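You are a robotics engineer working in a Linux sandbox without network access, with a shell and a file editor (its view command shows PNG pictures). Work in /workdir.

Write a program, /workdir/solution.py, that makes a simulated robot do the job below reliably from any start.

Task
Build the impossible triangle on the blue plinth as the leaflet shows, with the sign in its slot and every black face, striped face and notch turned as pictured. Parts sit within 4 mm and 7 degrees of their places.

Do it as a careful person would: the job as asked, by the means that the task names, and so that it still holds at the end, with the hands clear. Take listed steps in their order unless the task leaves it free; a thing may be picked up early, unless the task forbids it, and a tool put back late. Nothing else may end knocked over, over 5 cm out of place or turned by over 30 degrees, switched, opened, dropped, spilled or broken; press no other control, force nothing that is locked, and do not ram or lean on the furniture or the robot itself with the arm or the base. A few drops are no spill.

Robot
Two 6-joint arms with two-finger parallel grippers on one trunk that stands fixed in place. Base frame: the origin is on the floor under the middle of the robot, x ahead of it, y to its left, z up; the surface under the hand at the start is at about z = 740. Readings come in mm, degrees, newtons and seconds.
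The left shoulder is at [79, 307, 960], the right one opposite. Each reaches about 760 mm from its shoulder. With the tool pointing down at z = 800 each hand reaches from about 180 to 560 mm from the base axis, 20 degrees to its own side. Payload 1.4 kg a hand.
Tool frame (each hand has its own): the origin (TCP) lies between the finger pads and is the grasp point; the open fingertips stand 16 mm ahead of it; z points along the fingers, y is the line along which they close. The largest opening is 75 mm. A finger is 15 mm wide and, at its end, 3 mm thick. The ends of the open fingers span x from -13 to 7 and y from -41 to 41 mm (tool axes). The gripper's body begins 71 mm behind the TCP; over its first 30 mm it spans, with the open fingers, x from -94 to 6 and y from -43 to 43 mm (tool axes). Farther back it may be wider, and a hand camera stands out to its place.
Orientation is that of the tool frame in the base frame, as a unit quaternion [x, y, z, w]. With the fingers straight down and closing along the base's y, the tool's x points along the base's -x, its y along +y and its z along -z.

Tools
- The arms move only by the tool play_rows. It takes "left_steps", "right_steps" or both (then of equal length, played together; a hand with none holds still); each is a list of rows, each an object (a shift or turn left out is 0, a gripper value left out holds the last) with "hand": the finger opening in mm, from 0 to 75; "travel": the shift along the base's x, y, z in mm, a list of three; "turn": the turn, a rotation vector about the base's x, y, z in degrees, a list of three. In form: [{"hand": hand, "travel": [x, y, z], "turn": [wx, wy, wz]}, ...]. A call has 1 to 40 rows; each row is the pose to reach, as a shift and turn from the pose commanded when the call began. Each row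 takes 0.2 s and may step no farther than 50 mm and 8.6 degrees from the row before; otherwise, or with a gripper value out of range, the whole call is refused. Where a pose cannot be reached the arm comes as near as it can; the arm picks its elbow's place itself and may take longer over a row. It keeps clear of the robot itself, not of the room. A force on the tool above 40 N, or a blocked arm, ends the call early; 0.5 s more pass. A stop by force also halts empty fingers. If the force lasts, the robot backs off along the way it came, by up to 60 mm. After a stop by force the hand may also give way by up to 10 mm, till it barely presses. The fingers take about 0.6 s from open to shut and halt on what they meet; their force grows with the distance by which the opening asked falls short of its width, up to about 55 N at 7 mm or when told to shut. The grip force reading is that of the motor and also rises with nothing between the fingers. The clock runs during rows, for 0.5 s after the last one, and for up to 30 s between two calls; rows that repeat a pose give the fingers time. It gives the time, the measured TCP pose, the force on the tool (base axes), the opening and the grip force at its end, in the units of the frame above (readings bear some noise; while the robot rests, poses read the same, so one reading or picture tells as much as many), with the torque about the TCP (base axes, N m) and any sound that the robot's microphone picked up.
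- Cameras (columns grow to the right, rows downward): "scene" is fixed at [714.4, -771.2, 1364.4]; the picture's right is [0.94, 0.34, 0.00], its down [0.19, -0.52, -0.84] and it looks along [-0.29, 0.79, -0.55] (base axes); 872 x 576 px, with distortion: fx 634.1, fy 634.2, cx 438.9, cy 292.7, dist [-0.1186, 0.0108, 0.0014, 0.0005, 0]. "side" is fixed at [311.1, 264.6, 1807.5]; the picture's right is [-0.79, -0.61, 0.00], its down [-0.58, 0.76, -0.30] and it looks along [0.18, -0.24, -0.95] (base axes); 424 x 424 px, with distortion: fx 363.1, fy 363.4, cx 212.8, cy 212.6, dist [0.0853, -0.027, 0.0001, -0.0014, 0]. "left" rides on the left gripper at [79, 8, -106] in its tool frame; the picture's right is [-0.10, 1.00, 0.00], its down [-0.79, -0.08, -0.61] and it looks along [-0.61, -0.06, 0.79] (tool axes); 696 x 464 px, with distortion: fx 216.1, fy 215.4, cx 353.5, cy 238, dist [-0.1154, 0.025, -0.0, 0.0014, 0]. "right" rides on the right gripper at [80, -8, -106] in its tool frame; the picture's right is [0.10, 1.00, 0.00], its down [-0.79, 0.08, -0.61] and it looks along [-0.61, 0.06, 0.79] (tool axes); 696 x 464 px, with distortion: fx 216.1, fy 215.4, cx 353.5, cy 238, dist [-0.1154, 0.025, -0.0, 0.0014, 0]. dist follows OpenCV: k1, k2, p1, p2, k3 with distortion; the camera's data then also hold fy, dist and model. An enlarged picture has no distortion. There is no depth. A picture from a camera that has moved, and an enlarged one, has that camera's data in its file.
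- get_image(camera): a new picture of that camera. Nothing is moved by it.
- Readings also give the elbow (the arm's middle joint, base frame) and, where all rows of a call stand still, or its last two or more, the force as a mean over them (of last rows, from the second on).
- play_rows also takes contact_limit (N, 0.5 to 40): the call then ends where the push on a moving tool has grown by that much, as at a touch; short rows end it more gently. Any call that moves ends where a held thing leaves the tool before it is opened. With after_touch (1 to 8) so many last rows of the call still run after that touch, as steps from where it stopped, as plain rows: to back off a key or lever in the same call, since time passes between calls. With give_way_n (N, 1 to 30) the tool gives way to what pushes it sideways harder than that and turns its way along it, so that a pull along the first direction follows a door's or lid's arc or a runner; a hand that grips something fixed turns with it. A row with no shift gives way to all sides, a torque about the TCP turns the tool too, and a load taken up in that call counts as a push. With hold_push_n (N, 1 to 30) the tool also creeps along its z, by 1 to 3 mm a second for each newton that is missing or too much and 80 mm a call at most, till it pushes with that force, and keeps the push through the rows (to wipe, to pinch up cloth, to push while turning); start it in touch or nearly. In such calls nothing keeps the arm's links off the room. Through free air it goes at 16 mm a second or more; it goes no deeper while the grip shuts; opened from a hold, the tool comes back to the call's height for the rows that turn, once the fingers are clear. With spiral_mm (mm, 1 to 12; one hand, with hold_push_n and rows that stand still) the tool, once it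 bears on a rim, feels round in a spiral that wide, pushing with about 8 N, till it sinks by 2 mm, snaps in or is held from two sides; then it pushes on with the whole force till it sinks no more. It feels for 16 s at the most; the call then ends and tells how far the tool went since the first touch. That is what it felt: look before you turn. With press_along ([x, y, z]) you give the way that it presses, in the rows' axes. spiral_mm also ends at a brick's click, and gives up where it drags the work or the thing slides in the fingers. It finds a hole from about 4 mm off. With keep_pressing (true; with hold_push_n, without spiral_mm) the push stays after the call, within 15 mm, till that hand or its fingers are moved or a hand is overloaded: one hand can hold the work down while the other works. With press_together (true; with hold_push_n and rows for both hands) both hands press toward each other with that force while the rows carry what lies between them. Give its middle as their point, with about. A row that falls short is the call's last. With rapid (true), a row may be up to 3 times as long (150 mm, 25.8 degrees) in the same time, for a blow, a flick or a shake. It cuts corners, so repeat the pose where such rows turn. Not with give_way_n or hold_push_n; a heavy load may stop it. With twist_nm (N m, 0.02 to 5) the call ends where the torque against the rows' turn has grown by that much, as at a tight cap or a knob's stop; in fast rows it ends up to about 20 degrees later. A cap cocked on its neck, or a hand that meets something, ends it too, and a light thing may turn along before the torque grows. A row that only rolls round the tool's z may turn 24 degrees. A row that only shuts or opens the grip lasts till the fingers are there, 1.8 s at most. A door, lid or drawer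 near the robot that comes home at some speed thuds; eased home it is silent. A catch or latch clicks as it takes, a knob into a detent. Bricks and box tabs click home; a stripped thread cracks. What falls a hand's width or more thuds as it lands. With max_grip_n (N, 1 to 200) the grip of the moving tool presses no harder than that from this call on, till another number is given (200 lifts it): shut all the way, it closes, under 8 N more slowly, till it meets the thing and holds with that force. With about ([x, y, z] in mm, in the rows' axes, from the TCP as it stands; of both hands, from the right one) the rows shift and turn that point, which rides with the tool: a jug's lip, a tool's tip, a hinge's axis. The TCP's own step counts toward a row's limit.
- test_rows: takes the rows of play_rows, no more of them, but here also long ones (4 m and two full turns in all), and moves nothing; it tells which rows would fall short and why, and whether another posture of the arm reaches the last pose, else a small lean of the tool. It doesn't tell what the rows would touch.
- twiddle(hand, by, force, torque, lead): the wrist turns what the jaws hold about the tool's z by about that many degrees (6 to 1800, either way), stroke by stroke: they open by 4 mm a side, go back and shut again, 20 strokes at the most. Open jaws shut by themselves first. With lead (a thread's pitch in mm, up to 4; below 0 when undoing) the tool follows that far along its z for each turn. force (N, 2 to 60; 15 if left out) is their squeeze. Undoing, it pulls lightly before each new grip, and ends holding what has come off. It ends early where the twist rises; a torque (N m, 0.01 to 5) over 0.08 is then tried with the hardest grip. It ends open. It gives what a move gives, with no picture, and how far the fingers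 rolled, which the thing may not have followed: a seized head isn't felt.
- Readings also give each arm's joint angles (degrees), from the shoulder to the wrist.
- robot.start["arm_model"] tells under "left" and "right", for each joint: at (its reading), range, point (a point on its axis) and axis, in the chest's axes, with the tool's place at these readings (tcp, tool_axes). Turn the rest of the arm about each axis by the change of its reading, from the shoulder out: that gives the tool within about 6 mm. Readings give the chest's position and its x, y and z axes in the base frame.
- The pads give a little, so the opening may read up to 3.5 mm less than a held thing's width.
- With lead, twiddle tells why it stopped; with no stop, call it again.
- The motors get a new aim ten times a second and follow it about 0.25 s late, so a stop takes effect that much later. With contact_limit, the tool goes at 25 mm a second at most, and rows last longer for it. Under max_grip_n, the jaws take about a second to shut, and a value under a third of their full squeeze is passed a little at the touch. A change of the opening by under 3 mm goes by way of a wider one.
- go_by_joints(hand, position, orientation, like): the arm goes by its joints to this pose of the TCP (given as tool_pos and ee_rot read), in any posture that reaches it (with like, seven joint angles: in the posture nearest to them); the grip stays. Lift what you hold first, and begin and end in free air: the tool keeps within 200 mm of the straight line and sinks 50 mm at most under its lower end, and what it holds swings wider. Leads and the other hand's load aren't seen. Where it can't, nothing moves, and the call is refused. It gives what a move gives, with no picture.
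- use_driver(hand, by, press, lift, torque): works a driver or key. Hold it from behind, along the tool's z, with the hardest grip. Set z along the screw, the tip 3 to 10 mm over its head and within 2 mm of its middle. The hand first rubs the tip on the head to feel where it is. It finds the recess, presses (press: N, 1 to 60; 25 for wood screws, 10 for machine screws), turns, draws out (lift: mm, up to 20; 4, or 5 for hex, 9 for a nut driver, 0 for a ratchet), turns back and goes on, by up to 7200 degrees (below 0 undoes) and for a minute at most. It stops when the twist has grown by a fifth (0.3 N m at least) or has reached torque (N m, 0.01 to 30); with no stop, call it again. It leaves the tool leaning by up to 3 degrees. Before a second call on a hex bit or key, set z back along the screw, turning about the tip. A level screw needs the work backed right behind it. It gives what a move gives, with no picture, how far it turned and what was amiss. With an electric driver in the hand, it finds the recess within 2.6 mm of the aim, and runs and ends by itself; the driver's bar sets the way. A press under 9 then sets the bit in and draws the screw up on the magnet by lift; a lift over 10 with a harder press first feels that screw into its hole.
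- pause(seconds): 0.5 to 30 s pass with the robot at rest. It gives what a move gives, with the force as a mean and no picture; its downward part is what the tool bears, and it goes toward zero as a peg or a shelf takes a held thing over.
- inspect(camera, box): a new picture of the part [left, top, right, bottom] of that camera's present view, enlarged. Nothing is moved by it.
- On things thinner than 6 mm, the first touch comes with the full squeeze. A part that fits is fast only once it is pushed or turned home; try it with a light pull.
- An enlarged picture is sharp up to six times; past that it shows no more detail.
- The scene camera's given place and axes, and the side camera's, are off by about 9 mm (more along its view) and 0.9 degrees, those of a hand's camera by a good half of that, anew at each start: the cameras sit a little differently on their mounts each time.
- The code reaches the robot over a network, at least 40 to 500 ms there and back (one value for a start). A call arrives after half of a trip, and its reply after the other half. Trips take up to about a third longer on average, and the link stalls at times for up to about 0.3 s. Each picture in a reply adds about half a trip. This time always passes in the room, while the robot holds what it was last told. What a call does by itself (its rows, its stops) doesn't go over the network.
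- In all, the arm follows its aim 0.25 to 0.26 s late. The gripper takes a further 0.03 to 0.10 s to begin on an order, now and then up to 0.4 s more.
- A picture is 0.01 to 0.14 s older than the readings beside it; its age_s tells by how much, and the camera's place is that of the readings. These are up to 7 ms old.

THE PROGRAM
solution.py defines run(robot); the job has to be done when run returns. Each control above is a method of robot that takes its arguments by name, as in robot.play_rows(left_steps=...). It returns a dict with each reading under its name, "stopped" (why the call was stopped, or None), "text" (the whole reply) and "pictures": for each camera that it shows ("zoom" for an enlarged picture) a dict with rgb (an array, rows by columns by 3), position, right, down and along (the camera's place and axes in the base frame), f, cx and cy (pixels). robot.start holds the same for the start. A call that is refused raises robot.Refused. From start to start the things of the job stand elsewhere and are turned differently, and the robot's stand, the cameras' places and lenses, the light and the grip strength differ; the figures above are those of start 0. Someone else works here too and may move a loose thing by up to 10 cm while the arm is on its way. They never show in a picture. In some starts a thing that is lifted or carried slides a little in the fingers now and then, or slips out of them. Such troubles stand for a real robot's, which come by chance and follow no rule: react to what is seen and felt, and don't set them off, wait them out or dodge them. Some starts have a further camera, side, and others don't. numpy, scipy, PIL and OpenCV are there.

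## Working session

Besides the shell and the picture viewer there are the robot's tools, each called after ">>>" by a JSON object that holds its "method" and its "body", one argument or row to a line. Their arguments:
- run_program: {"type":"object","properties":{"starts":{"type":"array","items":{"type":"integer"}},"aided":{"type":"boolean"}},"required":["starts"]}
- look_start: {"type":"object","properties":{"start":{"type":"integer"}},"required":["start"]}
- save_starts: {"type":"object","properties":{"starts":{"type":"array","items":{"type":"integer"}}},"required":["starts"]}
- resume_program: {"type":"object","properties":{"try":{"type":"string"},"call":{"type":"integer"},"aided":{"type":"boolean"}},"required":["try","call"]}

Start 0 reads:
time: 0.0
left_tool_pos: [292.9, 412.8, 959.6]
left_ee_rot: [0.0, 1.0, 0.005, -0.003]
left_force: [0.0, 0.9, -0.2]
left_ft_torque: [0.01, 0.0, -0.03]
left_gripper_width: 74.8
left_grip_force: 0.1
left_joint angles: [-21.8, 6.1, 0.0, 102.8, 71.1, 90.7, -21.7]
left_elbow: [105.9, 322.3, 1220.9]
right_tool_pos: [361.4, -271.5, 963.2]
right_ee_rot: [0.0, 1.0, 0.004, 0.0]
right_force: [0.1, 0.1, 0.1]
right_ft_torque: [0.03, -0.04, 0.01]
right_gripper_width: 74.9
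right_grip_force: 0.1
right_joint angles: [4.5, 16.4, 0.0, 89.5, 74.1, 89.6, 4.5]
right_elbow: [155.6, -291.9, 1213.5]
chest position: [-0.1, -0.1, 960.0]
chest axes: [[1.0, -0.0002, 0.0], [0.0002, 1.0, 0.0], [0.0, 0.0, 1.0]]
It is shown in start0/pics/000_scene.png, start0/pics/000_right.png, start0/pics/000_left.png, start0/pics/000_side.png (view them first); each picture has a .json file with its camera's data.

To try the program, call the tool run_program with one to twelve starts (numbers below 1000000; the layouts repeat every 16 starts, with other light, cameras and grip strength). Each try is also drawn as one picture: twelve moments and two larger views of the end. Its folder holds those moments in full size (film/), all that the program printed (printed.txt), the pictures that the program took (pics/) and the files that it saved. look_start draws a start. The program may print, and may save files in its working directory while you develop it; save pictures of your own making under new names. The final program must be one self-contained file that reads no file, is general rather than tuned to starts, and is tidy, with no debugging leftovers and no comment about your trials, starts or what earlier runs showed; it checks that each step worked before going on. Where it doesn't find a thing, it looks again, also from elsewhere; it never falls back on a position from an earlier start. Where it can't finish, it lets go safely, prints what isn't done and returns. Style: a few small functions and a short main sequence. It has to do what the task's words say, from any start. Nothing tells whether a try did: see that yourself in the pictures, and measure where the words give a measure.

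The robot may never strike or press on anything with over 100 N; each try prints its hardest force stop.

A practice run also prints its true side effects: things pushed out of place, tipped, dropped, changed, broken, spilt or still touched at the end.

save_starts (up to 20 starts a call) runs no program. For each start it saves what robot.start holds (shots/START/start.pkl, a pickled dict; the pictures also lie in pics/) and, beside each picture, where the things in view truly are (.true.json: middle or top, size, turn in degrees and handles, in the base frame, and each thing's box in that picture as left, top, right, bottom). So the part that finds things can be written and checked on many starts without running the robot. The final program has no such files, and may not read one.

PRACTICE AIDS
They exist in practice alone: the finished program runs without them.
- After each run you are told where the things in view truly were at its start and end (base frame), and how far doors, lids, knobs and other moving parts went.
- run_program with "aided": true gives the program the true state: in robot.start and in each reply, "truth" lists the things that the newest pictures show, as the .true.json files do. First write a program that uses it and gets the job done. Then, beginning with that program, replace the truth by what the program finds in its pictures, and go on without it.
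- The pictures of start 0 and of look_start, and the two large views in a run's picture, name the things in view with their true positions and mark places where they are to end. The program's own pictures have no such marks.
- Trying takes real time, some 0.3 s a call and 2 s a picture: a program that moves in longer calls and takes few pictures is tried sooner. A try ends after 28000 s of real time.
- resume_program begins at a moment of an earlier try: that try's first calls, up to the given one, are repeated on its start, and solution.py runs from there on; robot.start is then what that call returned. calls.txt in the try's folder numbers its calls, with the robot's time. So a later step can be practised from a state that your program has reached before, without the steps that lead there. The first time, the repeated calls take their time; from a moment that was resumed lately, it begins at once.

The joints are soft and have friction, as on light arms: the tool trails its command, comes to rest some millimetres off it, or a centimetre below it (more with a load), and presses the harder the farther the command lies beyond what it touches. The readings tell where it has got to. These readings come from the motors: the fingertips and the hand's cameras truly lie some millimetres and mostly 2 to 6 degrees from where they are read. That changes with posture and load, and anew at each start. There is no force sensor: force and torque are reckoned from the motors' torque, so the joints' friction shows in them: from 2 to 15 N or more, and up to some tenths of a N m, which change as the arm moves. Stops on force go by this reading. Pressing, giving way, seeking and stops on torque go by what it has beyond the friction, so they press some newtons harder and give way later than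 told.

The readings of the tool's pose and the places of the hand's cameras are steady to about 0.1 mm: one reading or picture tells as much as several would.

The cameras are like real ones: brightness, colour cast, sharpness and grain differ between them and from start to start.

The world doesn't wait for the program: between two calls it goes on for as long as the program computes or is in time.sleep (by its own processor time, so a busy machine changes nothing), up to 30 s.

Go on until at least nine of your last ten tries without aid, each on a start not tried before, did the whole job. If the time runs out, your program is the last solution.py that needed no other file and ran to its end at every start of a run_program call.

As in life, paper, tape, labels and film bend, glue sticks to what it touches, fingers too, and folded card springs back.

```bash
cd /workdir && ls -laR . | head -50 && cat start0/pics/*.json && nproc && free -g && python3 -c "import cv2, scipy, numpy; print(cv2.__version__, scipy.__version__, numpy.__version__)"
```

```text
.:
total 16
drwxr-xr-x  4 agent agent 4096 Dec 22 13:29 .
drwxr-xr-x 22 root  root  4096 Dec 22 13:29 ..
drwxr-xr-x  2 agent agent 4096 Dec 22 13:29 pics
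drwxr-xr-x  3 agent agent 4096 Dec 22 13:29 start0

./pics:
total 8
drwxr-xr-x 2 agent agent 4096 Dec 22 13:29 .
drwxr-xr-x 4 agent agent 4096 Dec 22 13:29 ..

./start0:
total 12
drwxr-xr-x 3 agent agent 4096 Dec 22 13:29 .
drwxr-xr-x 4 agent agent 4096 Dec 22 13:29 ..
drwxr-xr-x 2 agent agent 4096 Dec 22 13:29 pics

./start0/pics:
total 1560
drwxr-xr-x 2 agent agent   4096 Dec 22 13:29 .
drwxr-xr-x 3 agent agent   4096 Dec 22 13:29 ..
-rw-r--r-- 1 agent agent    271 Jan  1  1970 000_left.json
-rw-r--r-- 1 agent agent 353058 Jan  1  1970 000_left.png
-rw-r--r-- 1 agent agent    271 Jan  1  1970 000_right.json
-rw-r--r-- 1 agent agent 366940 Jan  1  1970 000_right.png
-rw-r--r-- 1 agent agent    274 Jan  1  1970 000_scene.json
-rw-r--r-- 1 agent agent 598471 Jan  1  1970 000_scene.png
-rw-r--r-- 1 agent agent    272 Jan  1  1970 000_side.json
-rw-r--r-- 1 agent agent 244346 Jan  1  1970 000_side.png
{"position": [213.8, 418.5, 1066.5], "right": [0.0977, 0.9952, 0.0111], "down": [0.7906, -0.0844, 0.6065], "along": [0.6045, -0.0504, -0.795], "f": 216.1, "cx": 353.5, "cy": 238.0, "fy": 215.4, "dist": [-0.1154, 0.025, -0.0, 0.0014, 0], "model": "radial", "age_s": 0.036}{"position": [281.7, -281.0, 1069.9], "right": [-0.0974, 0.9952, 0.0087], "down": [0.7874, 0.0717, 0.6122], "along": [0.6086, 0.0665, -0.7906], "f": 216.1, "cx": 353.5, "cy": 238.0, "fy": 215.4, "dist": [-0.1154, 0.025, -0.0, 0.0014, 0], "model": "radial", "age_s": 0.04}{"position": [714.4, -771.2, 1364.4], "right": [0.9401, 0.3409, 0.0], "down": [0.1868, -0.5151, -0.8366], "along": [-0.2852, 0.7864, -0.5479], "f": 634.1, "cx": 438.9, "cy": 292.7, "fy": 634.2, "dist": [-0.1186, 0.0108, 0.0014, 0.0005, 0], "model": "radial", "age_s": 0.047}{"position": [311.1, 264.6, 1807.5], "right": [-0.7924, -0.61, 0.0], "down":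 [-0.5818, 0.7558, -0.3004], "along": [0.1832, -0.238, -0.9538], "f": 363.1, "cx": 212.8, "cy": 212.6, "fy": 363.4, "dist": [0.0853, -0.027, 0.0001, -0.0014, 0], "model": "radial", "age_s": 0.044}2
               total        used        free      shared  buff/cache   available
Mem:               3           0           3           0           0           3
Swap:              0           0           0
4.12.0 1.16.1 2.3.5
```

View /workdir/start0/pics/000_scene.png

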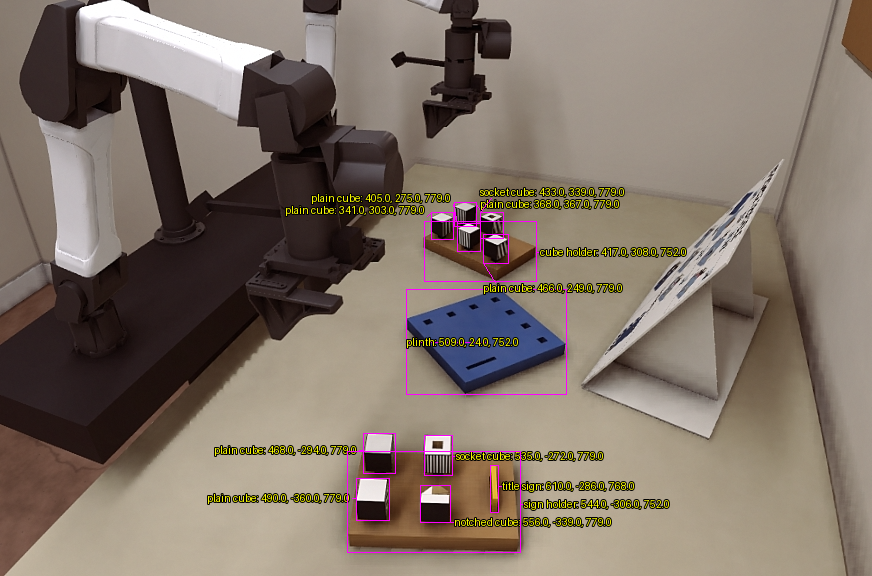

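View /workdir/start0/pics/000_right.png

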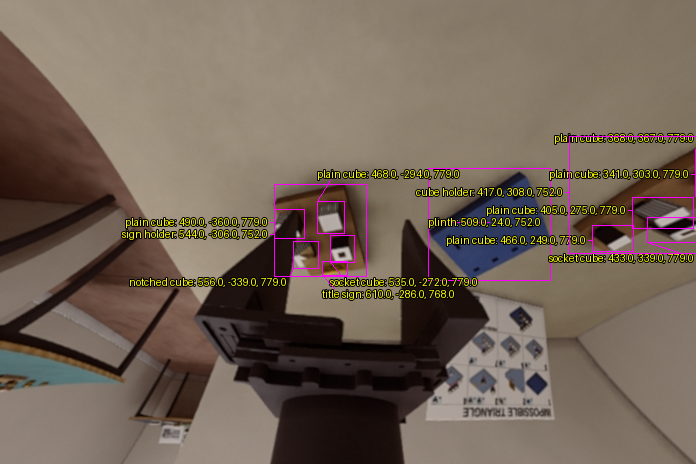

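View /workdir/start0/pics/000_left.png

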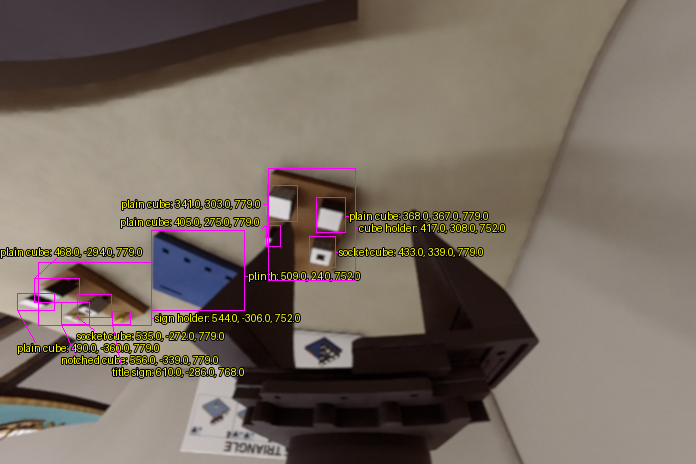

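View /workdir/start0/pics/000_side.png

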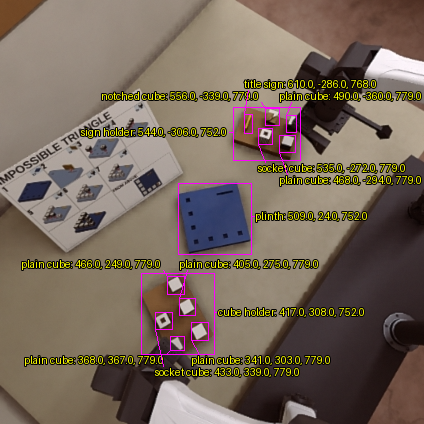

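>>> {"method": "save_starts", "body": {
  "starts": [0,1,2,3,4,5,6,7,8,9,10,11,12,13,14,15]
}}

```text
shots/0: start.pkl, pics/000_scene.true.json, pics/000_right.true.json, pics/000_left.true.json, pics/000_side.true.json
shots/1: start.pkl, pics/000_scene.true.json, pics/000_right.true.json, pics/000_left.true.json, pics/000_side.true.json
shots/2: start.pkl, pics/000_scene.true.json, pics/000_right.true.json, pics/000_left.true.json, pics/000_side.true.json
shots/3: start.pkl, pics/000_scene.true.json, pics/000_right.true.json, pics/000_left.true.json, pics/000_side.true.json
shots/4: start.pkl, pics/000_scene.true.json, pics/000_right.true.json, pics/000_left.true.json, pics/000_side.true.json
shots/5: start.pkl, pics/000_scene.true.json, pics/000_right.true.json, pics/000_left.true.json, pics/000_side.true.json
shots/6: start.pkl, pics/000_scene.true.json, pics/000_right.true.json, pics/000_left.true.json, pics/000_side.true.json
shots/7: start.pkl, pics/000_scene.true.json, pics/000_right.true.json, pics/000_left.true.json, pics/000_side.true.json
shots/8: start.pkl, pics/000_scene.true.json, pics/000_right.true.json, pics/000_left.true.json, pics/000_side.true.json
shots/9: start.pkl, pics/000_scene.true.json, pics/000_right.true.json, pics/000_left.true.json, pics/000_side.true.json
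shots/10: start.pkl, pics/000_scene.true.json, pics/000_right.true.json, pics/000_left.true.json, pics/000_side.true.json
shots/11: start.pkl, pics/000_scene.true.json, pics/000_right.true.json, pics/000_left.true.json, pics/000_side.true.json
shots/12: start.pkl, pics/000_scene.true.json, pics/000_right.true.json, pics/000_left.true.json, pics/000_side.true.json
shots/13: start.pkl, pics/000_scene.true.json, pics/000_right.true.json, pics/000_left.true.json, pics/000_side.true.json
shots/14: start.pkl, pics/000_scene.true.json, pics/000_right.true.json, pics/000_left.true.json, pics/000_side.true.json
shots/15: start.pkl, pics/000_scene.true.json, pics/000_right.true.json, pics/000_left.true.json, pics/000_side.true.json
```

>>> {"method": "look_start", "body": {
  "start": 1
}}

```text
time: 0.0
left_tool_pos: [285.2, 435.5, 961.7]
left_ee_rot: [-0.003, 1.0, 0.006, 0.0]
left_force: [-0.1, -0.3, 0.1]
left_ft_torque: [-0.05, -0.05, 0.01]
left_gripper_width: 75.1
left_grip_force: 0.1
left_joint angles: [-26.4, 6.3, 0.0, 102.1, 71.3, 90.6, -26.1]
left_elbow: [102.2, 321.4, 1223.5]
right_tool_pos: [323.8, -224.7, 1007.0]
right_ee_rot: [0.001, 1.0, 0.003, 0.0]
right_force: [-0.1, -0.6, 0.0]
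right_ft_torque: [0.0, 0.04, 0.02]
right_gripper_width: 74.7
right_grip_force: 0.0
right_joint angles: [13.6, 10.0, 0.0, 87.5, 82.4, 89.7, 13.7]
right_elbow: [125.3, -284.8, 1218.8]
chest position: [-0.2, -0.1, 960.0]
chest axes: [[1.0, -0.0002, 0.0], [0.0002, 1.0, 0.0], [0.0, 0.0, 1.0]]
pictures: runs/002_start1/pics/000_scene.png, runs/002_start1/pics/000_right.png, runs/002_start1/pics/000_left.png, runs/002_start1/pics/000_side.png
```

```bash
cd /workdir && ls -R shots/0 runs && cat shots/0/pics/000_scene.true.json && python3 -c "
import pickle
s=pickle.load(open('shots/0/start.pkl','rb'))
for k,v in s.items():
    if k=='pictures':
        for c,p in v.items(): print(c,{a:(b if a!='rgb' else b.shape) for a,b in p.items()})
    else: print(k,':',v)
"
```

```text
runs:
002_start1

runs/002_start1:
pics

runs/002_start1/pics:
000_left.json
000_left.png
000_right.json
000_right.png
000_scene.json
000_scene.png
000_side.json
000_side.png

shots/0:
pics
start.pkl

shots/0/pics:
000_left.json
000_left.png
000_left.true.json
000_right.json
000_right.png
000_right.true.json
000_scene.json
000_scene.png
000_scene.true.json
000_side.json
000_side.png
000_side.true.json
{"time_s": 0.0, "things": [{"name": "plinth", "centre": [509.0, 24.0, 752.0], "size": [184.0, 184.0, 24.0], "yaw": -131.0, "tilt": 0, "foot_top_z": [740.0, 764.0], "box": [406, 289, 566, 394]}, {"name": "plain cube", "centre": [341.0, 303.0, 779.0], "size": [32.0, 32.0, 58.0], "yaw": -113.0, "tilt": 0, "foot_top_z": [750.0, 808.0], "box": [431, 212, 453, 239]}, {"name": "socket cube", "centre": [535.0, -272.0, 779.0], "size": [32.0, 32.0, 58.0], "yaw": 18.0, "tilt": 0, "foot_top_z": [750.0, 808.0], "box": [424, 435, 452, 475]}, {"name": "plain cube", "centre": [368.0, 367.0, 779.0], "size": [32.0, 32.0, 58.0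], "yaw": -23.0, "tilt": 0, "foot_top_z": [750.0, 808.0], "box": [454, 202, 476, 226]}, {"name": "plain cube", "centre": [468.0, -294.0, 779.0], "size": [32.0, 32.0, 58.0], "yaw": -72.0, "tilt": 0, "foot_top_z": [750.0, 808.0], "box": [363, 433, 395, 473]}, {"name": "plain cube", "centre": [405.0, 275.0, 779.0], "size": [32.0, 32.0, 58.0], "yaw": -23.0, "tilt": 0, "foot_top_z": [750.0, 808.0], "box": [457, 223, 480, 251]}, {"name": "plain cube", "centre": [490.0, -360.0, 779.0], "size": [32.0, 32.0, 58.0], "yaw": -72.0, "tilt": 0, "foot_top_z": [750.0, 808.0], "box": [356, 478, 389, 520]}, {"name": "plain cube", "centre": [466.0, 249.0, 779.0], "size": [32.0, 32.0, 58.0], "yaw": -113.0, "tilt": 0, "foot_top_z": [750.0, 808.0], "box": [483, 234, 508, 263]}, {"name": "socket cube", "centre": [433.0, 339.0, 779.0], "size": [32.0, 32.0, 58.0], "yaw": -113.0, "tilt": 0, "foot_top_z": [750.0, 808.0], "box": [480, 212, 503, 238]}, {"name": "notched cube", "centre": [556.0, -339.0, 779.0], "size": [32.0, 32.0, 58.0], "yaw": -72.0, "tilt": 0, "foot_top_z": [750.0, 808.0], "box": [420, 485, 450, 522]}, {"name": "title sign", "centre": [610.0, -286.0, 768.0], "size": [50.0, 6.0, 36.0], "yaw": -72.0, "tilt": 0, "foot_top_z": [750.0, 786.0], "box": [490, 465, 498, 512]}, {"name": "cube holder", "centre": [417.0, 308.0, 752.0], "size": [124.0, 190.0, 24.0], "yaw": -113.0, "tilt": 0, "foot_top_z": [740.0, 764.0], "box": [424, 221, 536, 281]}, {"name": "sign holder", "centre": [544.0, -306.0, 752.0], "size": [124.0, 190.0, 24.0], "yaw": -72.0, "tilt": 0, "foot_top_z": [740.0, 764.0], "box": [347, 451, 520, 552]}]}stopped : None
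text : time: 0.0
left_tool_pos: [292.9, 412.8, 959.6]
left_ee_rot: [0.0, 1.0, 0.005, -0.003]
left_force: [0.0, 0.9, -0.2]
left_ft_torque: [0.01, 0.0, -0.03]
left_gripper_width: 74.8
left_grip_force: 0.1
left_joint angles: [-21.8, 6.1, 0.0, 102.8, 71.1, 90.7, -21.7]
left_elbow: [105.9, 322.3, 1220.9]
right_tool_pos: [361.4, -271.5, 963.2]
right_ee_rot: [0.0, 1.0, 0.004, 0.0]
right_force: [0.1, 0.1, 0.1]
right_ft_torque: [0.03, -0.04, 0.01]
right_gripper_width: 74.9
right_grip_force: 0.1
right_joint angles: [4.5, 16.4, 0.0, 89.5, 74.1, 89.6, 4.5]
right_elbow: [155.6, -291.9, 1213.5]
chest position: [-0.1, -0.1, 960.0]
chest axes: [[1.0, -0.0002, 0.0], [0.0002, 1.0, 0.0], [0.0, 0.0, 1.0]]
time : 0.0
left_tool_pos : [292.9, 412.8, 959.6]
left_ee_rot : [0.0, 1.0, 0.005, -0.003]
left_force : [0.0, 0.9, -0.2]
left_ft_torque : [0.01, 0.0, -0.03]
left_gripper_width : 74.8
left_grip_force : 0.1
left_joint angles : [-21.8, 6.1, 0.0, 102.8, 71.1, 90.7, -21.7]
left_elbow : [105.9, 322.3, 1220.9]
right_tool_pos : [361.4, -271.5, 963.2]
right_ee_rot : [0.0, 1.0, 0.004, 0.0]
right_force : [0.1, 0.1, 0.1]
right_ft_torque : [0.03, -0.04, 0.01]
right_gripper_width : 74.9
right_grip_force : 0.1
right_joint angles : [4.5, 16.4, 0.0, 89.5, 74.1, 89.6, 4.5]
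right_elbow : [155.6, -291.9, 1213.5]
chest position : [-0.1, -0.1, 960.0]
chest axes : [[1.0, -0.0002, 0.0], [0.0002, 1.0, 0.0], [0.0, 0.0, 1.0]]
scene {'position': array([ 714.4, -771.2, 1364.4]), 'right': array([0.9401, 0.3409, 0.    ]), 'down': array([ 0.1868, -0.5151, -0.8366]), 'along': array([-0.2852,  0.7864, -0.5479]), 'f': 634.1, 'cx': 438.9, 'cy': 292.7, 'fy': 634.2, 'dist': array([-0.1186,  0.0108,  0.0014,  0.0005,  0.    ]), 'model': 'radial', 'age_s': 0.047, 'rgb': (576, 872, 3)}
right {'position': array([ 281.7, -281. , 1069.9]), 'right': array([-0.0974,  0.9952,  0.0087]), 'down': array([0.7874, 0.0717, 0.6122]), 'along': array([ 0.6086,  0.0665, -0.7906]), 'f': 216.1, 'cx': 353.5, 'cy': 238.0, 'fy': 215.4, 'dist': array([-0.1154,  0.025 , -0.    ,  0.0014,  0.    ]), 'model': 'radial', 'age_s': 0.04, 'rgb': (464, 696, 3)}
left {'position': array([ 213.8,  418.5, 1066.5]), 'right': array([0.0977, 0.9952, 0.0111]), 'down': array([ 0.7906, -0.0844,  0.6065]), 'along': array([ 0.6045, -0.0504, -0.795 ]), 'f': 216.1, 'cx': 353.5, 'cy': 238.0, 'fy': 215.4, 'dist': array([-0.1154,  0.025 , -0.    ,  0.0014,  0.    ]), 'model': 'radial', 'age_s': 0.036, 'rgb': (464, 696, 3)}
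side {'position': array([ 311.1,  264.6, 1807.5]), 'right': array([-0.7924, -0.61  ,  0.    ]), 'down': array([-0.5818,  0.7558, -0.3004]), 'along': array([ 0.1832, -0.238 , -0.9538]), 'f': 363.1, 'cx': 212.8, 'cy': 212.6, 'fy': 363.4, 'dist': array([ 0.0853, -0.027 ,  0.0001, -0.0014,  0.    ]), 'model': 'radial', 'age_s': 0.044, 'rgb': (424, 424, 3)}
arm_model : {'left': {'at': [-21.78, 6.11, 0.0, 102.83, 71.15, 90.7, -21.72], 'range': [[-148.0, 173.0], [-88.0, 118.0], [0.0, 0.0], [2.0, 175.0], [-88.0, 88.0], [2.0, 178.0], [-118.0, 118.0]], 'point': [[60.0, 300.0, -40.9], [78.6, 307.4, 0.0], [78.6, 307.4, 0.0], [104.7, 317.8, 262.5], [337.9, 411.0, 239.7], [374.5, 425.7, 165.7], [337.6, 411.4, 130.4]], 'axis': [[0.0, 0.0, -1.0], [-0.3711, 0.9286, 0.0], [0.0, 0.0, 0.0], [-0.3711, 0.9286, 0.0], [-0.3711, 0.9286, 0.0], [0.9286, 0.3711, -0.0015], [0.0059, -0.0108, 0.9999]], 'slides': [False, False, False, False, False, False, False], 'tcp': [292.9, 412.8, -0.3], 'tool_axes': [[-1.0, -0.0011, 0.0059], [-0.001, 0.9999, 0.0108], [-0.0059, 0.0108, -0.9999]]}, 'right': {'at': [4.51, 16.4, 0.0, 89.54, 74.07, 89.56, 4.46], 'range': [[-148.0, 173.0], [-88.0, 118.0], [0.0, 0.0], [2.0, 175.0], [-88.0, 88.0], [2.0, 178.0], [-118.0, 118.0]], 'point': [[60.0, -300.0, -40.9], [79.9, -298.4, 0.0], [79.9, -298.4, 0.0], [154.3, -292.5, 253.3], [405.5, -272.7, 243.7], [444.9, -269.6, 169.7], [405.5, -272.5, 134.4]], 'axis': [[0.0, 0.0, 1.0], [-0.0786, 0.9969, 0.0], [0.0, 0.0, 0.0], [-0.0786, 0.9969, 0.0], [-0.0786, 0.9969, 0.0], [-0.9969, -0.0786, 0.0001], [-0.0007, 0.0077, -1.0]], 'slides': [False, False, False, False, False, False, False], 'tcp': [361.4, -271.5, 3.4], 'tool_axes': [[-1.0, -0.0008, 0.0007], [-0.0008, 1.0, 0.0077], [-0.0007, 0.0077, -1.0]]}}
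```

View /workdir/runs/002_start1/pics/000_scene.png

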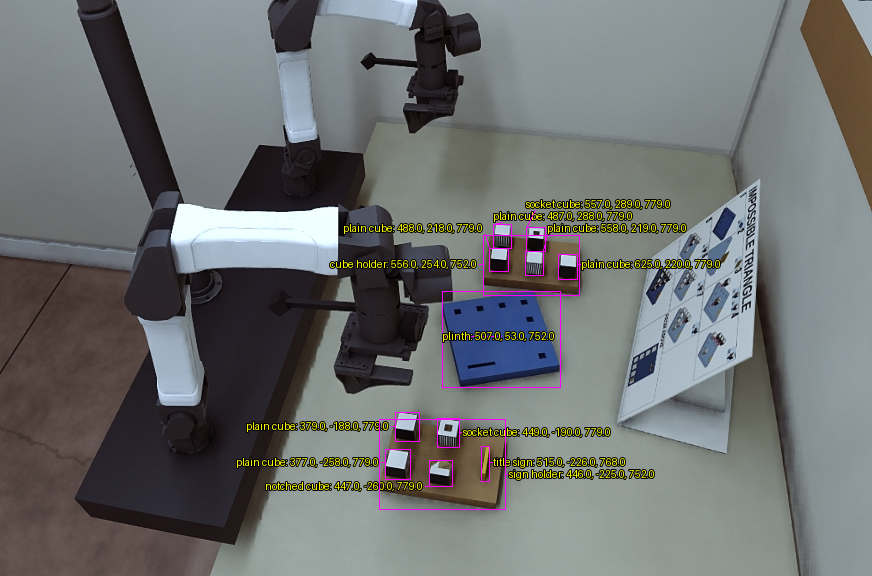

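```bash
cd /workdir && mkdir -p dev view && cat > dev/tab.py <<'E'
import json,pickle,numpy as np,cv2
from PIL import Image
ims=[]
for s in range(16):
    st=pickle.load(open(f'shots/{s}/start.pkl','rb'))
    T={}
    things=[]
    for c in st['pictures']:
        for t in json.load(open(f'shots/{s}/pics/000_{c}.true.json'))['things']:
            k=(t['name'],tuple(t['centre']))
            if k not in T: T[k]=t
    print('== start',s,list(st['pictures']),st['pictures']['scene']['position'],st['pictures']['scene']['rgb'].shape,st['pictures']['scene']['f'], st['pictures']['left']['f'], st['pictures']['left']['rgb'].shape)
    H={t['name']:t for t in T.values() if t['name'] in('plinth','cube holder','sign holder')}
    for n,h in H.items(): print('  ',n,h['centre'],h['yaw'],h['size'])
    for t in T.values():
        if t['name'] in H: continue
        h=min([H['cube holder'],H['sign holder']],key=lambda h:np.linalg.norm(np.subtract(h['centre'],t['centre'])))
        a=np.radians(h['yaw']);d=np.subtract(t['centre'],h['centre'])
        print('      ',t['name'],h['name'],np.round([d[0]*np.cos(a)+d[1]*np.sin(a),-d[0]*np.sin(a)+d[1]*np.cos(a),d[2]]),(t['yaw']-h['yaw'])%360,t['size'])
    ims.append(st['pictures']['scene']['rgb'])
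for k in range(4):
    a=[cv2.resize(i,(872,576)) for i in ims[4*k:4*k+4]]
    Image.fromarray(np.vstack([np.hstack(a[:2]),np.hstack(a[2:])])).save(f'view/scenes{k}.png')
E
python3 dev/tab.py
```

```text
== start 0 ['scene', 'right', 'left', 'side'] [ 714.4 -771.2 1364.4] (576, 872, 3) 634.1 216.1 (464, 696, 3)
   plinth [509.0, 24.0, 752.0] -131.0 [184.0, 184.0, 24.0]
   cube holder [417.0, 308.0, 752.0] -113.0 [124.0, 190.0, 24.0]
   sign holder [544.0, -306.0, 752.0] -72.0 [124.0, 190.0, 24.0]
       plain cube cube holder [ 34. -68.  27.] 0.0 [32.0, 32.0, 58.0]
       socket cube sign holder [-35.   2.  27.] 90.0 [32.0, 32.0, 58.0]
       plain cube cube holder [-35. -68.  27.] 90.0 [32.0, 32.0, 58.0]
       plain cube sign holder [-35. -69.  27.] 0.0 [32.0, 32.0, 58.0]
       plain cube cube holder [35.  2. 27.] 90.0 [32.0, 32.0, 58.0]
       plain cube sign holder [ 35. -68.  27.] 0.0 [32.0, 32.0, 58.0]
       plain cube cube holder [35. 68. 27.] 0.0 [32.0, 32.0, 58.0]
       socket cube cube holder [-35.   3.  27.] 0.0 [32.0, 32.0, 58.0]
       notched cube sign holder [35.  1. 27.] 0.0 [32.0, 32.0, 58.0]
       title sign sign holder [ 1. 69. 16.] 0.0 [50.0, 6.0, 36.0]
== start 1 ['scene', 'right', 'left', 'side'] [ 550.4 -787.7 1806.5] (576, 872, 3) 713.0 216.1 (464, 696, 3)
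   plinth [507.0, 53.0, 752.0] -161.0 [184.0, 184.0, 24.0]
   sign holder [446.0, -225.0, 752.0] -91.0 [124.0, 190.0, 24.0]
   cube holder [556.0, 254.0, 752.0] -89.0 [124.0, 190.0, 24.0]
       plain cube cube holder [ 35. -69.  27.] 0.0 [32.0, 32.0, 58.0]
       socket cube sign holder [-35.   2.  27.] 90.0 [32.0, 32.0, 58.0]
       plain cube cube holder [-35. -68.  27.] 90.0 [32.0, 32.0, 58.0]
       plain cube sign holder [-36. -68.  27.] 0.0 [32.0, 32.0, 58.0]
       plain cube cube holder [35.  1. 27.] 90.0 [32.0, 32.0, 58.0]
       plain cube sign holder [ 34. -68.  27.] 0.0 [32.0, 32.0, 58.0]
       plain cube cube holder [35. 68. 27.] 0.0 [32.0, 32.0, 58.0]
       socket cube cube holder [-35.   2.  27.] 0.0 [32.0, 32.0, 58.0]
       notched cube sign holder [35.  2. 27.] 0.0 [32.0, 32.0, 58.0]
       title sign sign holder [-0. 69. 16.] 0.0 [50.0, 6.0, 36.0]
== start 2 ['scene', 'right', 'left', 'side'] [ 827.9 -543.2 1466.7] (576, 872, 3) 547.4 216.1 (464, 696, 3)
   plinth [551.0, -6.0, 752.0] -135.0 [184.0, 184.0, 24.0]
   cube holder [421.0, 253.0, 752.0] -55.0 [124.0, 190.0, 24.0]
   sign holder [529.0, -298.0, 752.0] -116.0 [124.0, 190.0, 24.0]
       plain cube cube holder [ 35. -68.  27.] 0.0 [32.0, 32.0, 58.0]
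       socket cube sign holder [-34.   2.  27.] 90.0 [32.0, 32.0, 58.0]
       plain cube cube holder [-35. -69.  27.] 90.0 [32.0, 32.0, 58.0]
       plain cube sign holder [-35. -68.  27.] 0.0 [32.0, 32.0, 58.0]
       plain cube cube holder [35.  1. 27.] 90.0 [32.0, 32.0, 58.0]
       plain cube sign holder [ 35. -67.  27.] 0.0 [32.0, 32.0, 58.0]
       plain cube cube holder [35. 69. 27.] 0.0 [32.0, 32.0, 58.0]
       socket cube cube holder [-35.   1.  27.] 0.0 [32.0, 32.0, 58.0]
       notched cube sign holder [35.  3. 27.] 0.0 [32.0, 32.0, 58.0]
       title sign sign holder [-0. 69. 16.] 0.0 [50.0, 6.0, 36.0]
== start 3 ['scene', 'right', 'left', 'side'] [ 470.  -892.  1442.3] (576, 872, 3) 713.0 216.1 (464, 696, 3)
   plinth [585.0, -2.0, 752.0] -134.0 [184.0, 184.0, 24.0]
   cube holder [393.0, 252.0, 752.0] -66.0 [124.0, 190.0, 24.0]
   sign holder [451.0, -318.0, 752.0] -116.0 [124.0, 190.0, 24.0]
       plain cube cube holder [ 34. -68.  27.] 0.0 [32.0, 32.0, 58.0]
       socket cube sign holder [-35.   2.  27.] 90.0 [32.0, 32.0, 58.0]
       plain cube cube holder [-36. -68.  27.] 90.0 [32.0, 32.0, 58.0]
       plain cube sign holder [-36. -69.  27.] 0.0 [32.0, 32.0, 58.0]
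       plain cube cube holder [35.  2. 27.] 90.0 [32.0, 32.0, 58.0]
       plain cube sign holder [ 34. -68.  27.] 0.0 [32.0, 32.0, 58.0]
       plain cube cube holder [35. 69. 27.] 0.0 [32.0, 32.0, 58.0]
       socket cube cube holder [-35.   2.  27.] 0.0 [32.0, 32.0, 58.0]
       notched cube sign holder [35.  1. 27.] 0.0 [32.0, 32.0, 58.0]
       title sign sign holder [-0. 69. 16.] 0.0 [50.0, 6.0, 36.0]
== start 4 ['scene', 'right', 'left', 'side'] [  30.8 -529.2 1648.2] (576, 872, 3) 684.3 216.1 (464, 696, 3)
   plinth [535.0, 12.0, 752.0] -119.0 [184.0, 184.0, 24.0]
   cube holder [451.0, 248.0, 752.0] -75.0 [124.0, 190.0, 24.0]
   sign holder [501.0, -320.0, 752.0] -101.0 [124.0, 190.0, 24.0]
       plain cube cube holder [ 36. -68.  27.] 0.0 [32.0, 32.0, 58.0]
       socket cube sign holder [-35.   1.  27.] 90.0 [32.0, 32.0, 58.0]
       plain cube cube holder [-35. -67.  27.] 90.0 [32.0, 32.0, 58.0]
       plain cube sign holder [-34. -69.  27.] 0.0 [32.0, 32.0, 58.0]
       plain cube cube holder [35.  2. 27.] 90.0 [32.0, 32.0, 58.0]
       plain cube sign holder [ 36. -68.  27.] 0.0 [32.0, 32.0, 58.0]
       plain cube cube holder [35. 69. 27.] 0.0 [32.0, 32.0, 58.0]
       socket cube cube holder [-35.   2.  27.] 0.0 [32.0, 32.0, 58.0]
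       notched cube sign holder [35.  2. 27.] 0.0 [32.0, 32.0, 58.0]
       title sign sign holder [-0. 69. 16.] 0.0 [50.0, 6.0, 36.0]
== start 5 ['scene', 'right', 'left', 'side'] [ 385.5 -730.7 1568.5] (576, 872, 3) 597.0 216.1 (464, 696, 3)
   plinth [542.0, 1.0, 752.0] -128.0 [184.0, 184.0, 24.0]
   sign holder [397.0, -293.0, 752.0] -70.0 [124.0, 190.0, 24.0]
   cube holder [551.0, 326.0, 752.0] -98.0 [124.0, 190.0, 24.0]
       plain cube cube holder [ 35. -68.  27.] 0.0 [32.0, 32.0, 58.0]
       socket cube sign holder [-35.   2.  27.] 90.0 [32.0, 32.0, 58.0]
       plain cube cube holder [-35. -68.  27.] 90.0 [32.0, 32.0, 58.0]
       plain cube sign holder [-35. -68.  27.] 0.0 [32.0, 32.0, 58.0]
       plain cube cube holder [35.  2. 27.] 90.0 [32.0, 32.0, 58.0]
       plain cube sign holder [ 34. -69.  27.] 0.0 [32.0, 32.0, 58.0]
       plain cube cube holder [36. 69. 27.] 0.0 [32.0, 32.0, 58.0]
       socket cube cube holder [-35.   2.  27.] 0.0 [32.0, 32.0, 58.0]
       notched cube sign holder [35.  1. 27.] 0.0 [32.0, 32.0, 58.0]
       title sign sign holder [-0. 69. 16.] 0.0 [50.0, 6.0, 36.0]
== start 6 ['scene', 'right', 'left', 'side'] [ 410.3 -567.2 1601.5] (576, 872, 3) 533.8 216.1 (464, 696, 3)
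   plinth [522.0, -6.0, 752.0] -150.0 [184.0, 184.0, 24.0]
   sign holder [503.0, -306.0, 752.0] -87.0 [124.0, 190.0, 24.0]
   cube holder [478.0, 358.0, 752.0] -111.0 [124.0, 190.0, 24.0]
       plain cube cube holder [ 35. -68.  27.] 0.0 [32.0, 32.0, 58.0]
       socket cube sign holder [-35.   2.  27.] 90.0 [32.0, 32.0, 58.0]
       plain cube cube holder [-35. -68.  27.] 90.0 [32.0, 32.0, 58.0]
       plain cube sign holder [-36. -67.  27.] 0.0 [32.0, 32.0, 58.0]
       plain cube cube holder [35.  2. 27.] 90.0 [32.0, 32.0, 58.0]
       plain cube sign holder [ 34. -68.  27.] 0.0 [32.0, 32.0, 58.0]
       plain cube cube holder [35. 69. 27.] 0.0 [32.0, 32.0, 58.0]
       socket cube cube holder [-35.   2.  27.] 0.0 [32.0, 32.0, 58.0]
       notched cube sign holder [35.  2. 27.] 0.0 [32.0, 32.0, 58.0]
       title sign sign holder [ 1. 69. 16.] 0.0 [50.0, 6.0, 36.0]
== start 7 ['scene', 'right', 'left', 'side'] [ 687.6 -751.4 1853.6] (576, 872, 3) 713.0 216.1 (464, 696, 3)
   plinth [548.0, 52.0, 752.0] -153.0 [184.0, 184.0, 24.0]
   sign holder [394.0, -224.0, 752.0] -78.0 [124.0, 190.0, 24.0]
   cube holder [494.0, 291.0, 752.0] -118.0 [124.0, 190.0, 24.0]
       plain cube cube holder [ 35. -68.  27.] 0.0 [32.0, 32.0, 58.0]
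       socket cube sign holder [-35.   2.  27.] 90.0 [32.0, 32.0, 58.0]
       plain cube cube holder [-35. -68.  27.] 90.0 [32.0, 32.0, 58.0]
       plain cube sign holder [-35. -67.  27.] 0.0 [32.0, 32.0, 58.0]
       plain cube cube holder [35.  3. 27.] 90.0 [32.0, 32.0, 58.0]
       plain cube sign holder [ 36. -67.  27.] 0.0 [32.0, 32.0, 58.0]
       plain cube cube holder [34. 69. 27.] 0.0 [32.0, 32.0, 58.0]
       socket cube cube holder [-35.   2.  27.] 0.0 [32.0, 32.0, 58.0]
       notched cube sign holder [35.  3. 27.] 0.0 [32.0, 32.0, 58.0]
       title sign sign holder [-1. 70. 16.] 0.0 [50.0, 6.0, 36.0]
== start 8 ['scene', 'right', 'left', 'side'] [ 170.8 -557.9 1667.8] (576, 872, 3) 625.2 216.1 (464, 696, 3)
   plinth [497.0, 21.0, 752.0] -135.0 [184.0, 184.0, 24.0]
   cube holder [542.0, 341.0, 752.0] -77.0 [124.0, 190.0, 24.0]
   sign holder [470.0, -275.0, 752.0] -123.0 [124.0, 190.0, 24.0]
       plain cube cube holder [ 34. -69.  27.] 0.0 [32.0, 32.0, 58.0]
       socket cube sign holder [-36.   2.  27.] 90.0 [32.0, 32.0, 58.0]
       plain cube cube holder [-35. -68.  27.] 90.0 [32.0, 32.0, 58.0]
       plain cube sign holder [-35. -68.  27.] 0.0 [32.0, 32.0, 58.0]
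       plain cube cube holder [34.  2. 27.] 90.0 [32.0, 32.0, 58.0]
       plain cube sign holder [ 35. -68.  27.] 0.0 [32.0, 32.0, 58.0]
       plain cube cube holder [34. 69. 27.] 0.0 [32.0, 32.0, 58.0]
       socket cube cube holder [-35.   2.  27.] 0.0 [32.0, 32.0, 58.0]
       notched cube sign holder [34.  2. 27.] 0.0 [32.0, 32.0, 58.0]
       title sign sign holder [-1. 69. 16.] 0.0 [50.0, 6.0, 36.0]
== start 9 ['scene', 'right', 'left', 'side'] [ 260.2 -564.6 1572.2] (576, 872, 3) 547.4 216.1 (464, 696, 3)
   plinth [533.0, 17.0, 752.0] -131.0 [184.0, 184.0, 24.0]
   sign holder [493.0, -279.0, 752.0] -58.0 [124.0, 190.0, 24.0]
   cube holder [532.0, 373.0, 752.0] -53.0 [124.0, 190.0, 24.0]
       plain cube cube holder [ 35. -68.  27.] 0.0 [32.0, 32.0, 58.0]
       socket cube sign holder [-35.   3.  27.] 90.0 [32.0, 32.0, 58.0]
       plain cube cube holder [-35. -68.  27.] 90.0 [32.0, 32.0, 58.0]
       plain cube sign holder [-35. -68.  27.] 0.0 [32.0, 32.0, 58.0]
       plain cube cube holder [35.  2. 27.] 90.0 [32.0, 32.0, 58.0]
       plain cube sign holder [ 34. -68.  27.] 0.0 [32.0, 32.0, 58.0]
       plain cube cube holder [35. 69. 27.] 0.0 [32.0, 32.0, 58.0]
       socket cube cube holder [-35.   2.  27.] 0.0 [32.0, 32.0, 58.0]
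       notched cube sign holder [34.  2. 27.] 0.0 [32.0, 32.0, 58.0]
       title sign sign holder [-0. 70. 16.] 0.0 [50.0, 6.0, 36.0]
== start 10 ['scene', 'right', 'left', 'side'] [  89.8 -551.9 1624.7] (576, 872, 3) 512.5 216.1 (464, 696, 3)
   plinth [583.0, 16.0, 752.0] -129.0 [184.0, 184.0, 24.0]
   cube holder [494.0, 306.0, 752.0] -80.0 [124.0, 190.0, 24.0]
   sign holder [461.0, -200.0, 752.0] -94.0 [124.0, 190.0, 24.0]
       plain cube cube holder [ 35. -68.  27.] 0.0 [32.0, 32.0, 58.0]
       socket cube sign holder [-34.   3.  27.] 90.0 [32.0, 32.0, 58.0]
       plain cube cube holder [-35. -68.  27.] 90.0 [32.0, 32.0, 58.0]
       plain cube sign holder [-35. -68.  27.] 0.0 [32.0, 32.0, 58.0]
       plain cube cube holder [35.  2. 27.] 90.0 [32.0, 32.0, 58.0]
       plain cube sign holder [ 35. -68.  27.] 0.0 [32.0, 32.0, 58.0]
       plain cube cube holder [35. 69. 27.] 0.0 [32.0, 32.0, 58.0]
       socket cube cube holder [-35.   2.  27.] 0.0 [32.0, 32.0, 58.0]
       notched cube sign holder [35.  2. 27.] 0.0 [32.0, 32.0, 58.0]
       title sign sign holder [ 1. 69. 16.] 0.0 [50.0, 6.0, 36.0]
== start 11 ['scene', 'right', 'left', 'side'] [ 737.3 -861.9 1784.7] (576, 872, 3) 713.0 216.1 (464, 696, 3)
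   plinth [549.0, 48.0, 752.0] -129.0 [184.0, 184.0, 24.0]
   sign holder [390.0, -258.0, 752.0] -53.0 [124.0, 190.0, 24.0]
   cube holder [425.0, 346.0, 752.0] -119.0 [124.0, 190.0, 24.0]
       plain cube cube holder [ 36. -68.  27.] 0.0 [32.0, 32.0, 58.0]
       socket cube sign holder [-35.   2.  27.] 90.0 [32.0, 32.0, 58.0]
       plain cube cube holder [-34. -68.  27.] 90.0 [32.0, 32.0, 58.0]
       plain cube sign holder [-35. -68.  27.] 0.0 [32.0, 32.0, 58.0]
       plain cube cube holder [35.  2. 27.] 90.0 [32.0, 32.0, 58.0]
       plain cube sign holder [ 35. -68.  27.] 0.0 [32.0, 32.0, 58.0]
       plain cube cube holder [35. 69. 27.] 0.0 [32.0, 32.0, 58.0]
       socket cube cube holder [-35.   3.  27.] 0.0 [32.0, 32.0, 58.0]
       notched cube sign holder [35.  2. 27.] 0.0 [32.0, 32.0, 58.0]
       title sign sign holder [-0. 69. 16.] 0.0 [50.0, 6.0, 36.0]
== start 12 ['scene', 'right', 'left', 'side'] [-278.3 -739.  2212.1] (576, 872, 3) 713.0 216.1 (464, 696, 3)
   plinth [520.0, 9.0, 752.0] -125.0 [184.0, 184.0, 24.0]
   sign holder [440.0, -326.0, 752.0] -70.0 [124.0, 190.0, 24.0]
   cube holder [569.0, 351.0, 752.0] -60.0 [124.0, 190.0, 24.0]
       plain cube cube holder [ 35. -68.  27.] 0.0 [32.0, 32.0, 58.0]
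       socket cube sign holder [-35.   3.  27.] 90.0 [32.0, 32.0, 58.0]
       plain cube cube holder [-35. -68.  27.] 90.0 [32.0, 32.0, 58.0]
       plain cube sign holder [-35. -67.  27.] 0.0 [32.0, 32.0, 58.0]
       plain cube cube holder [35.  3. 27.] 90.0 [32.0, 32.0, 58.0]
       plain cube sign holder [ 35. -68.  27.] 0.0 [32.0, 32.0, 58.0]
       plain cube cube holder [35. 70. 27.] 0.0 [32.0, 32.0, 58.0]
       socket cube cube holder [-34.   3.  27.] 0.0 [32.0, 32.0, 58.0]
       notched cube sign holder [35.  2. 27.] 0.0 [32.0, 32.0, 58.0]
       title sign sign holder [ 1. 69. 16.] 0.0 [50.0, 6.0, 36.0]
== start 13 ['scene', 'right', 'left', 'side'] [ 889.5 -731.9 1440.5] (576, 872, 3) 658.7 216.1 (464, 696, 3)
   plinth [559.0, 19.0, 752.0] -139.0 [184.0, 184.0, 24.0]
   cube holder [460.0, 310.0, 752.0] -60.0 [124.0, 190.0, 24.0]
   sign holder [526.0, -230.0, 752.0] -64.0 [124.0, 190.0, 24.0]
       plain cube cube holder [ 35. -68.  27.] 0.0 [32.0, 32.0, 58.0]
       socket cube sign holder [-36.   2.  27.] 90.0 [32.0, 32.0, 58.0]
       plain cube cube holder [-35. -69.  27.] 90.0 [32.0, 32.0, 58.0]
       plain cube sign holder [-35. -69.  27.] 0.0 [32.0, 32.0, 58.0]
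       plain cube cube holder [35.  2. 27.] 90.0 [32.0, 32.0, 58.0]
       plain cube sign holder [ 35. -68.  27.] 0.0 [32.0, 32.0, 58.0]
       plain cube cube holder [34. 69. 27.] 0.0 [32.0, 32.0, 58.0]
       socket cube cube holder [-35.   2.  27.] 0.0 [32.0, 32.0, 58.0]
       notched cube sign holder [34.  2. 27.] 0.0 [32.0, 32.0, 58.0]
       title sign sign holder [-1. 68. 16.] 0.0 [50.0, 6.0, 36.0]
== start 14 ['scene', 'right', 'left', 'side'] [ 338.3  537.9 1651.4] (576, 872, 3) 623.4 216.1 (464, 696, 3)
   plinth [565.0, 1.0, 752.0] -147.0 [184.0, 184.0, 24.0]
   sign holder [429.0, -316.0, 752.0] -108.0 [124.0, 190.0, 24.0]
   cube holder [552.0, 274.0, 752.0] -88.0 [124.0, 190.0, 24.0]
       plain cube cube holder [ 35. -68.  27.] 0.0 [32.0, 32.0, 58.0]
       socket cube sign holder [-35.   1.  27.] 90.0 [32.0, 32.0, 58.0]
       plain cube cube holder [-35. -68.  27.] 90.0 [32.0, 32.0, 58.0]
       plain cube sign holder [-35. -68.  27.] 0.0 [32.0, 32.0, 58.0]
       plain cube cube holder [35.  2. 27.] 90.0 [32.0, 32.0, 58.0]
       plain cube sign holder [ 35. -69.  27.] 0.0 [32.0, 32.0, 58.0]
       plain cube cube holder [35. 69. 27.] 0.0 [32.0, 32.0, 58.0]
       socket cube cube holder [-35.   2.  27.] 0.0 [32.0, 32.0, 58.0]
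       notched cube sign holder [34.  2. 27.] 0.0 [32.0, 32.0, 58.0]
       title sign sign holder [-1. 68. 16.] 0.0 [50.0, 6.0, 36.0]
== start 15 ['scene', 'right', 'left', 'side'] [ 257.1 -577.9 1686.7] (576, 872, 3) 614.1 216.1 (464, 696, 3)
   plinth [509.0, 21.0, 752.0] -135.0 [184.0, 184.0, 24.0]
   cube holder [532.0, 346.0, 752.0] -121.0 [124.0, 190.0, 24.0]
   sign holder [489.0, -235.0, 752.0] -69.0 [124.0, 190.0, 24.0]
       plain cube cube holder [ 35. -68.  27.] 0.0 [32.0, 32.0, 58.0]
       socket cube sign holder [-35.   3.  27.] 90.0 [32.0, 32.0, 58.0]
       plain cube cube holder [-35. -68.  27.] 90.0 [32.0, 32.0, 58.0]
       plain cube sign holder [-36. -68.  27.] 0.0 [32.0, 32.0, 58.0]
       plain cube cube holder [35.  2. 27.] 90.0 [32.0, 32.0, 58.0]
       plain cube sign holder [ 34. -68.  27.] 0.0 [32.0, 32.0, 58.0]
       plain cube cube holder [35. 69. 27.] 0.0 [32.0, 32.0, 58.0]
       socket cube cube holder [-35.   2.  27.] 0.0 [32.0, 32.0, 58.0]
       notched cube sign holder [35.  2. 27.] 0.0 [32.0, 32.0, 58.0]
       title sign sign holder [-0. 70. 16.] 0.0 [50.0, 6.0, 36.0]
```

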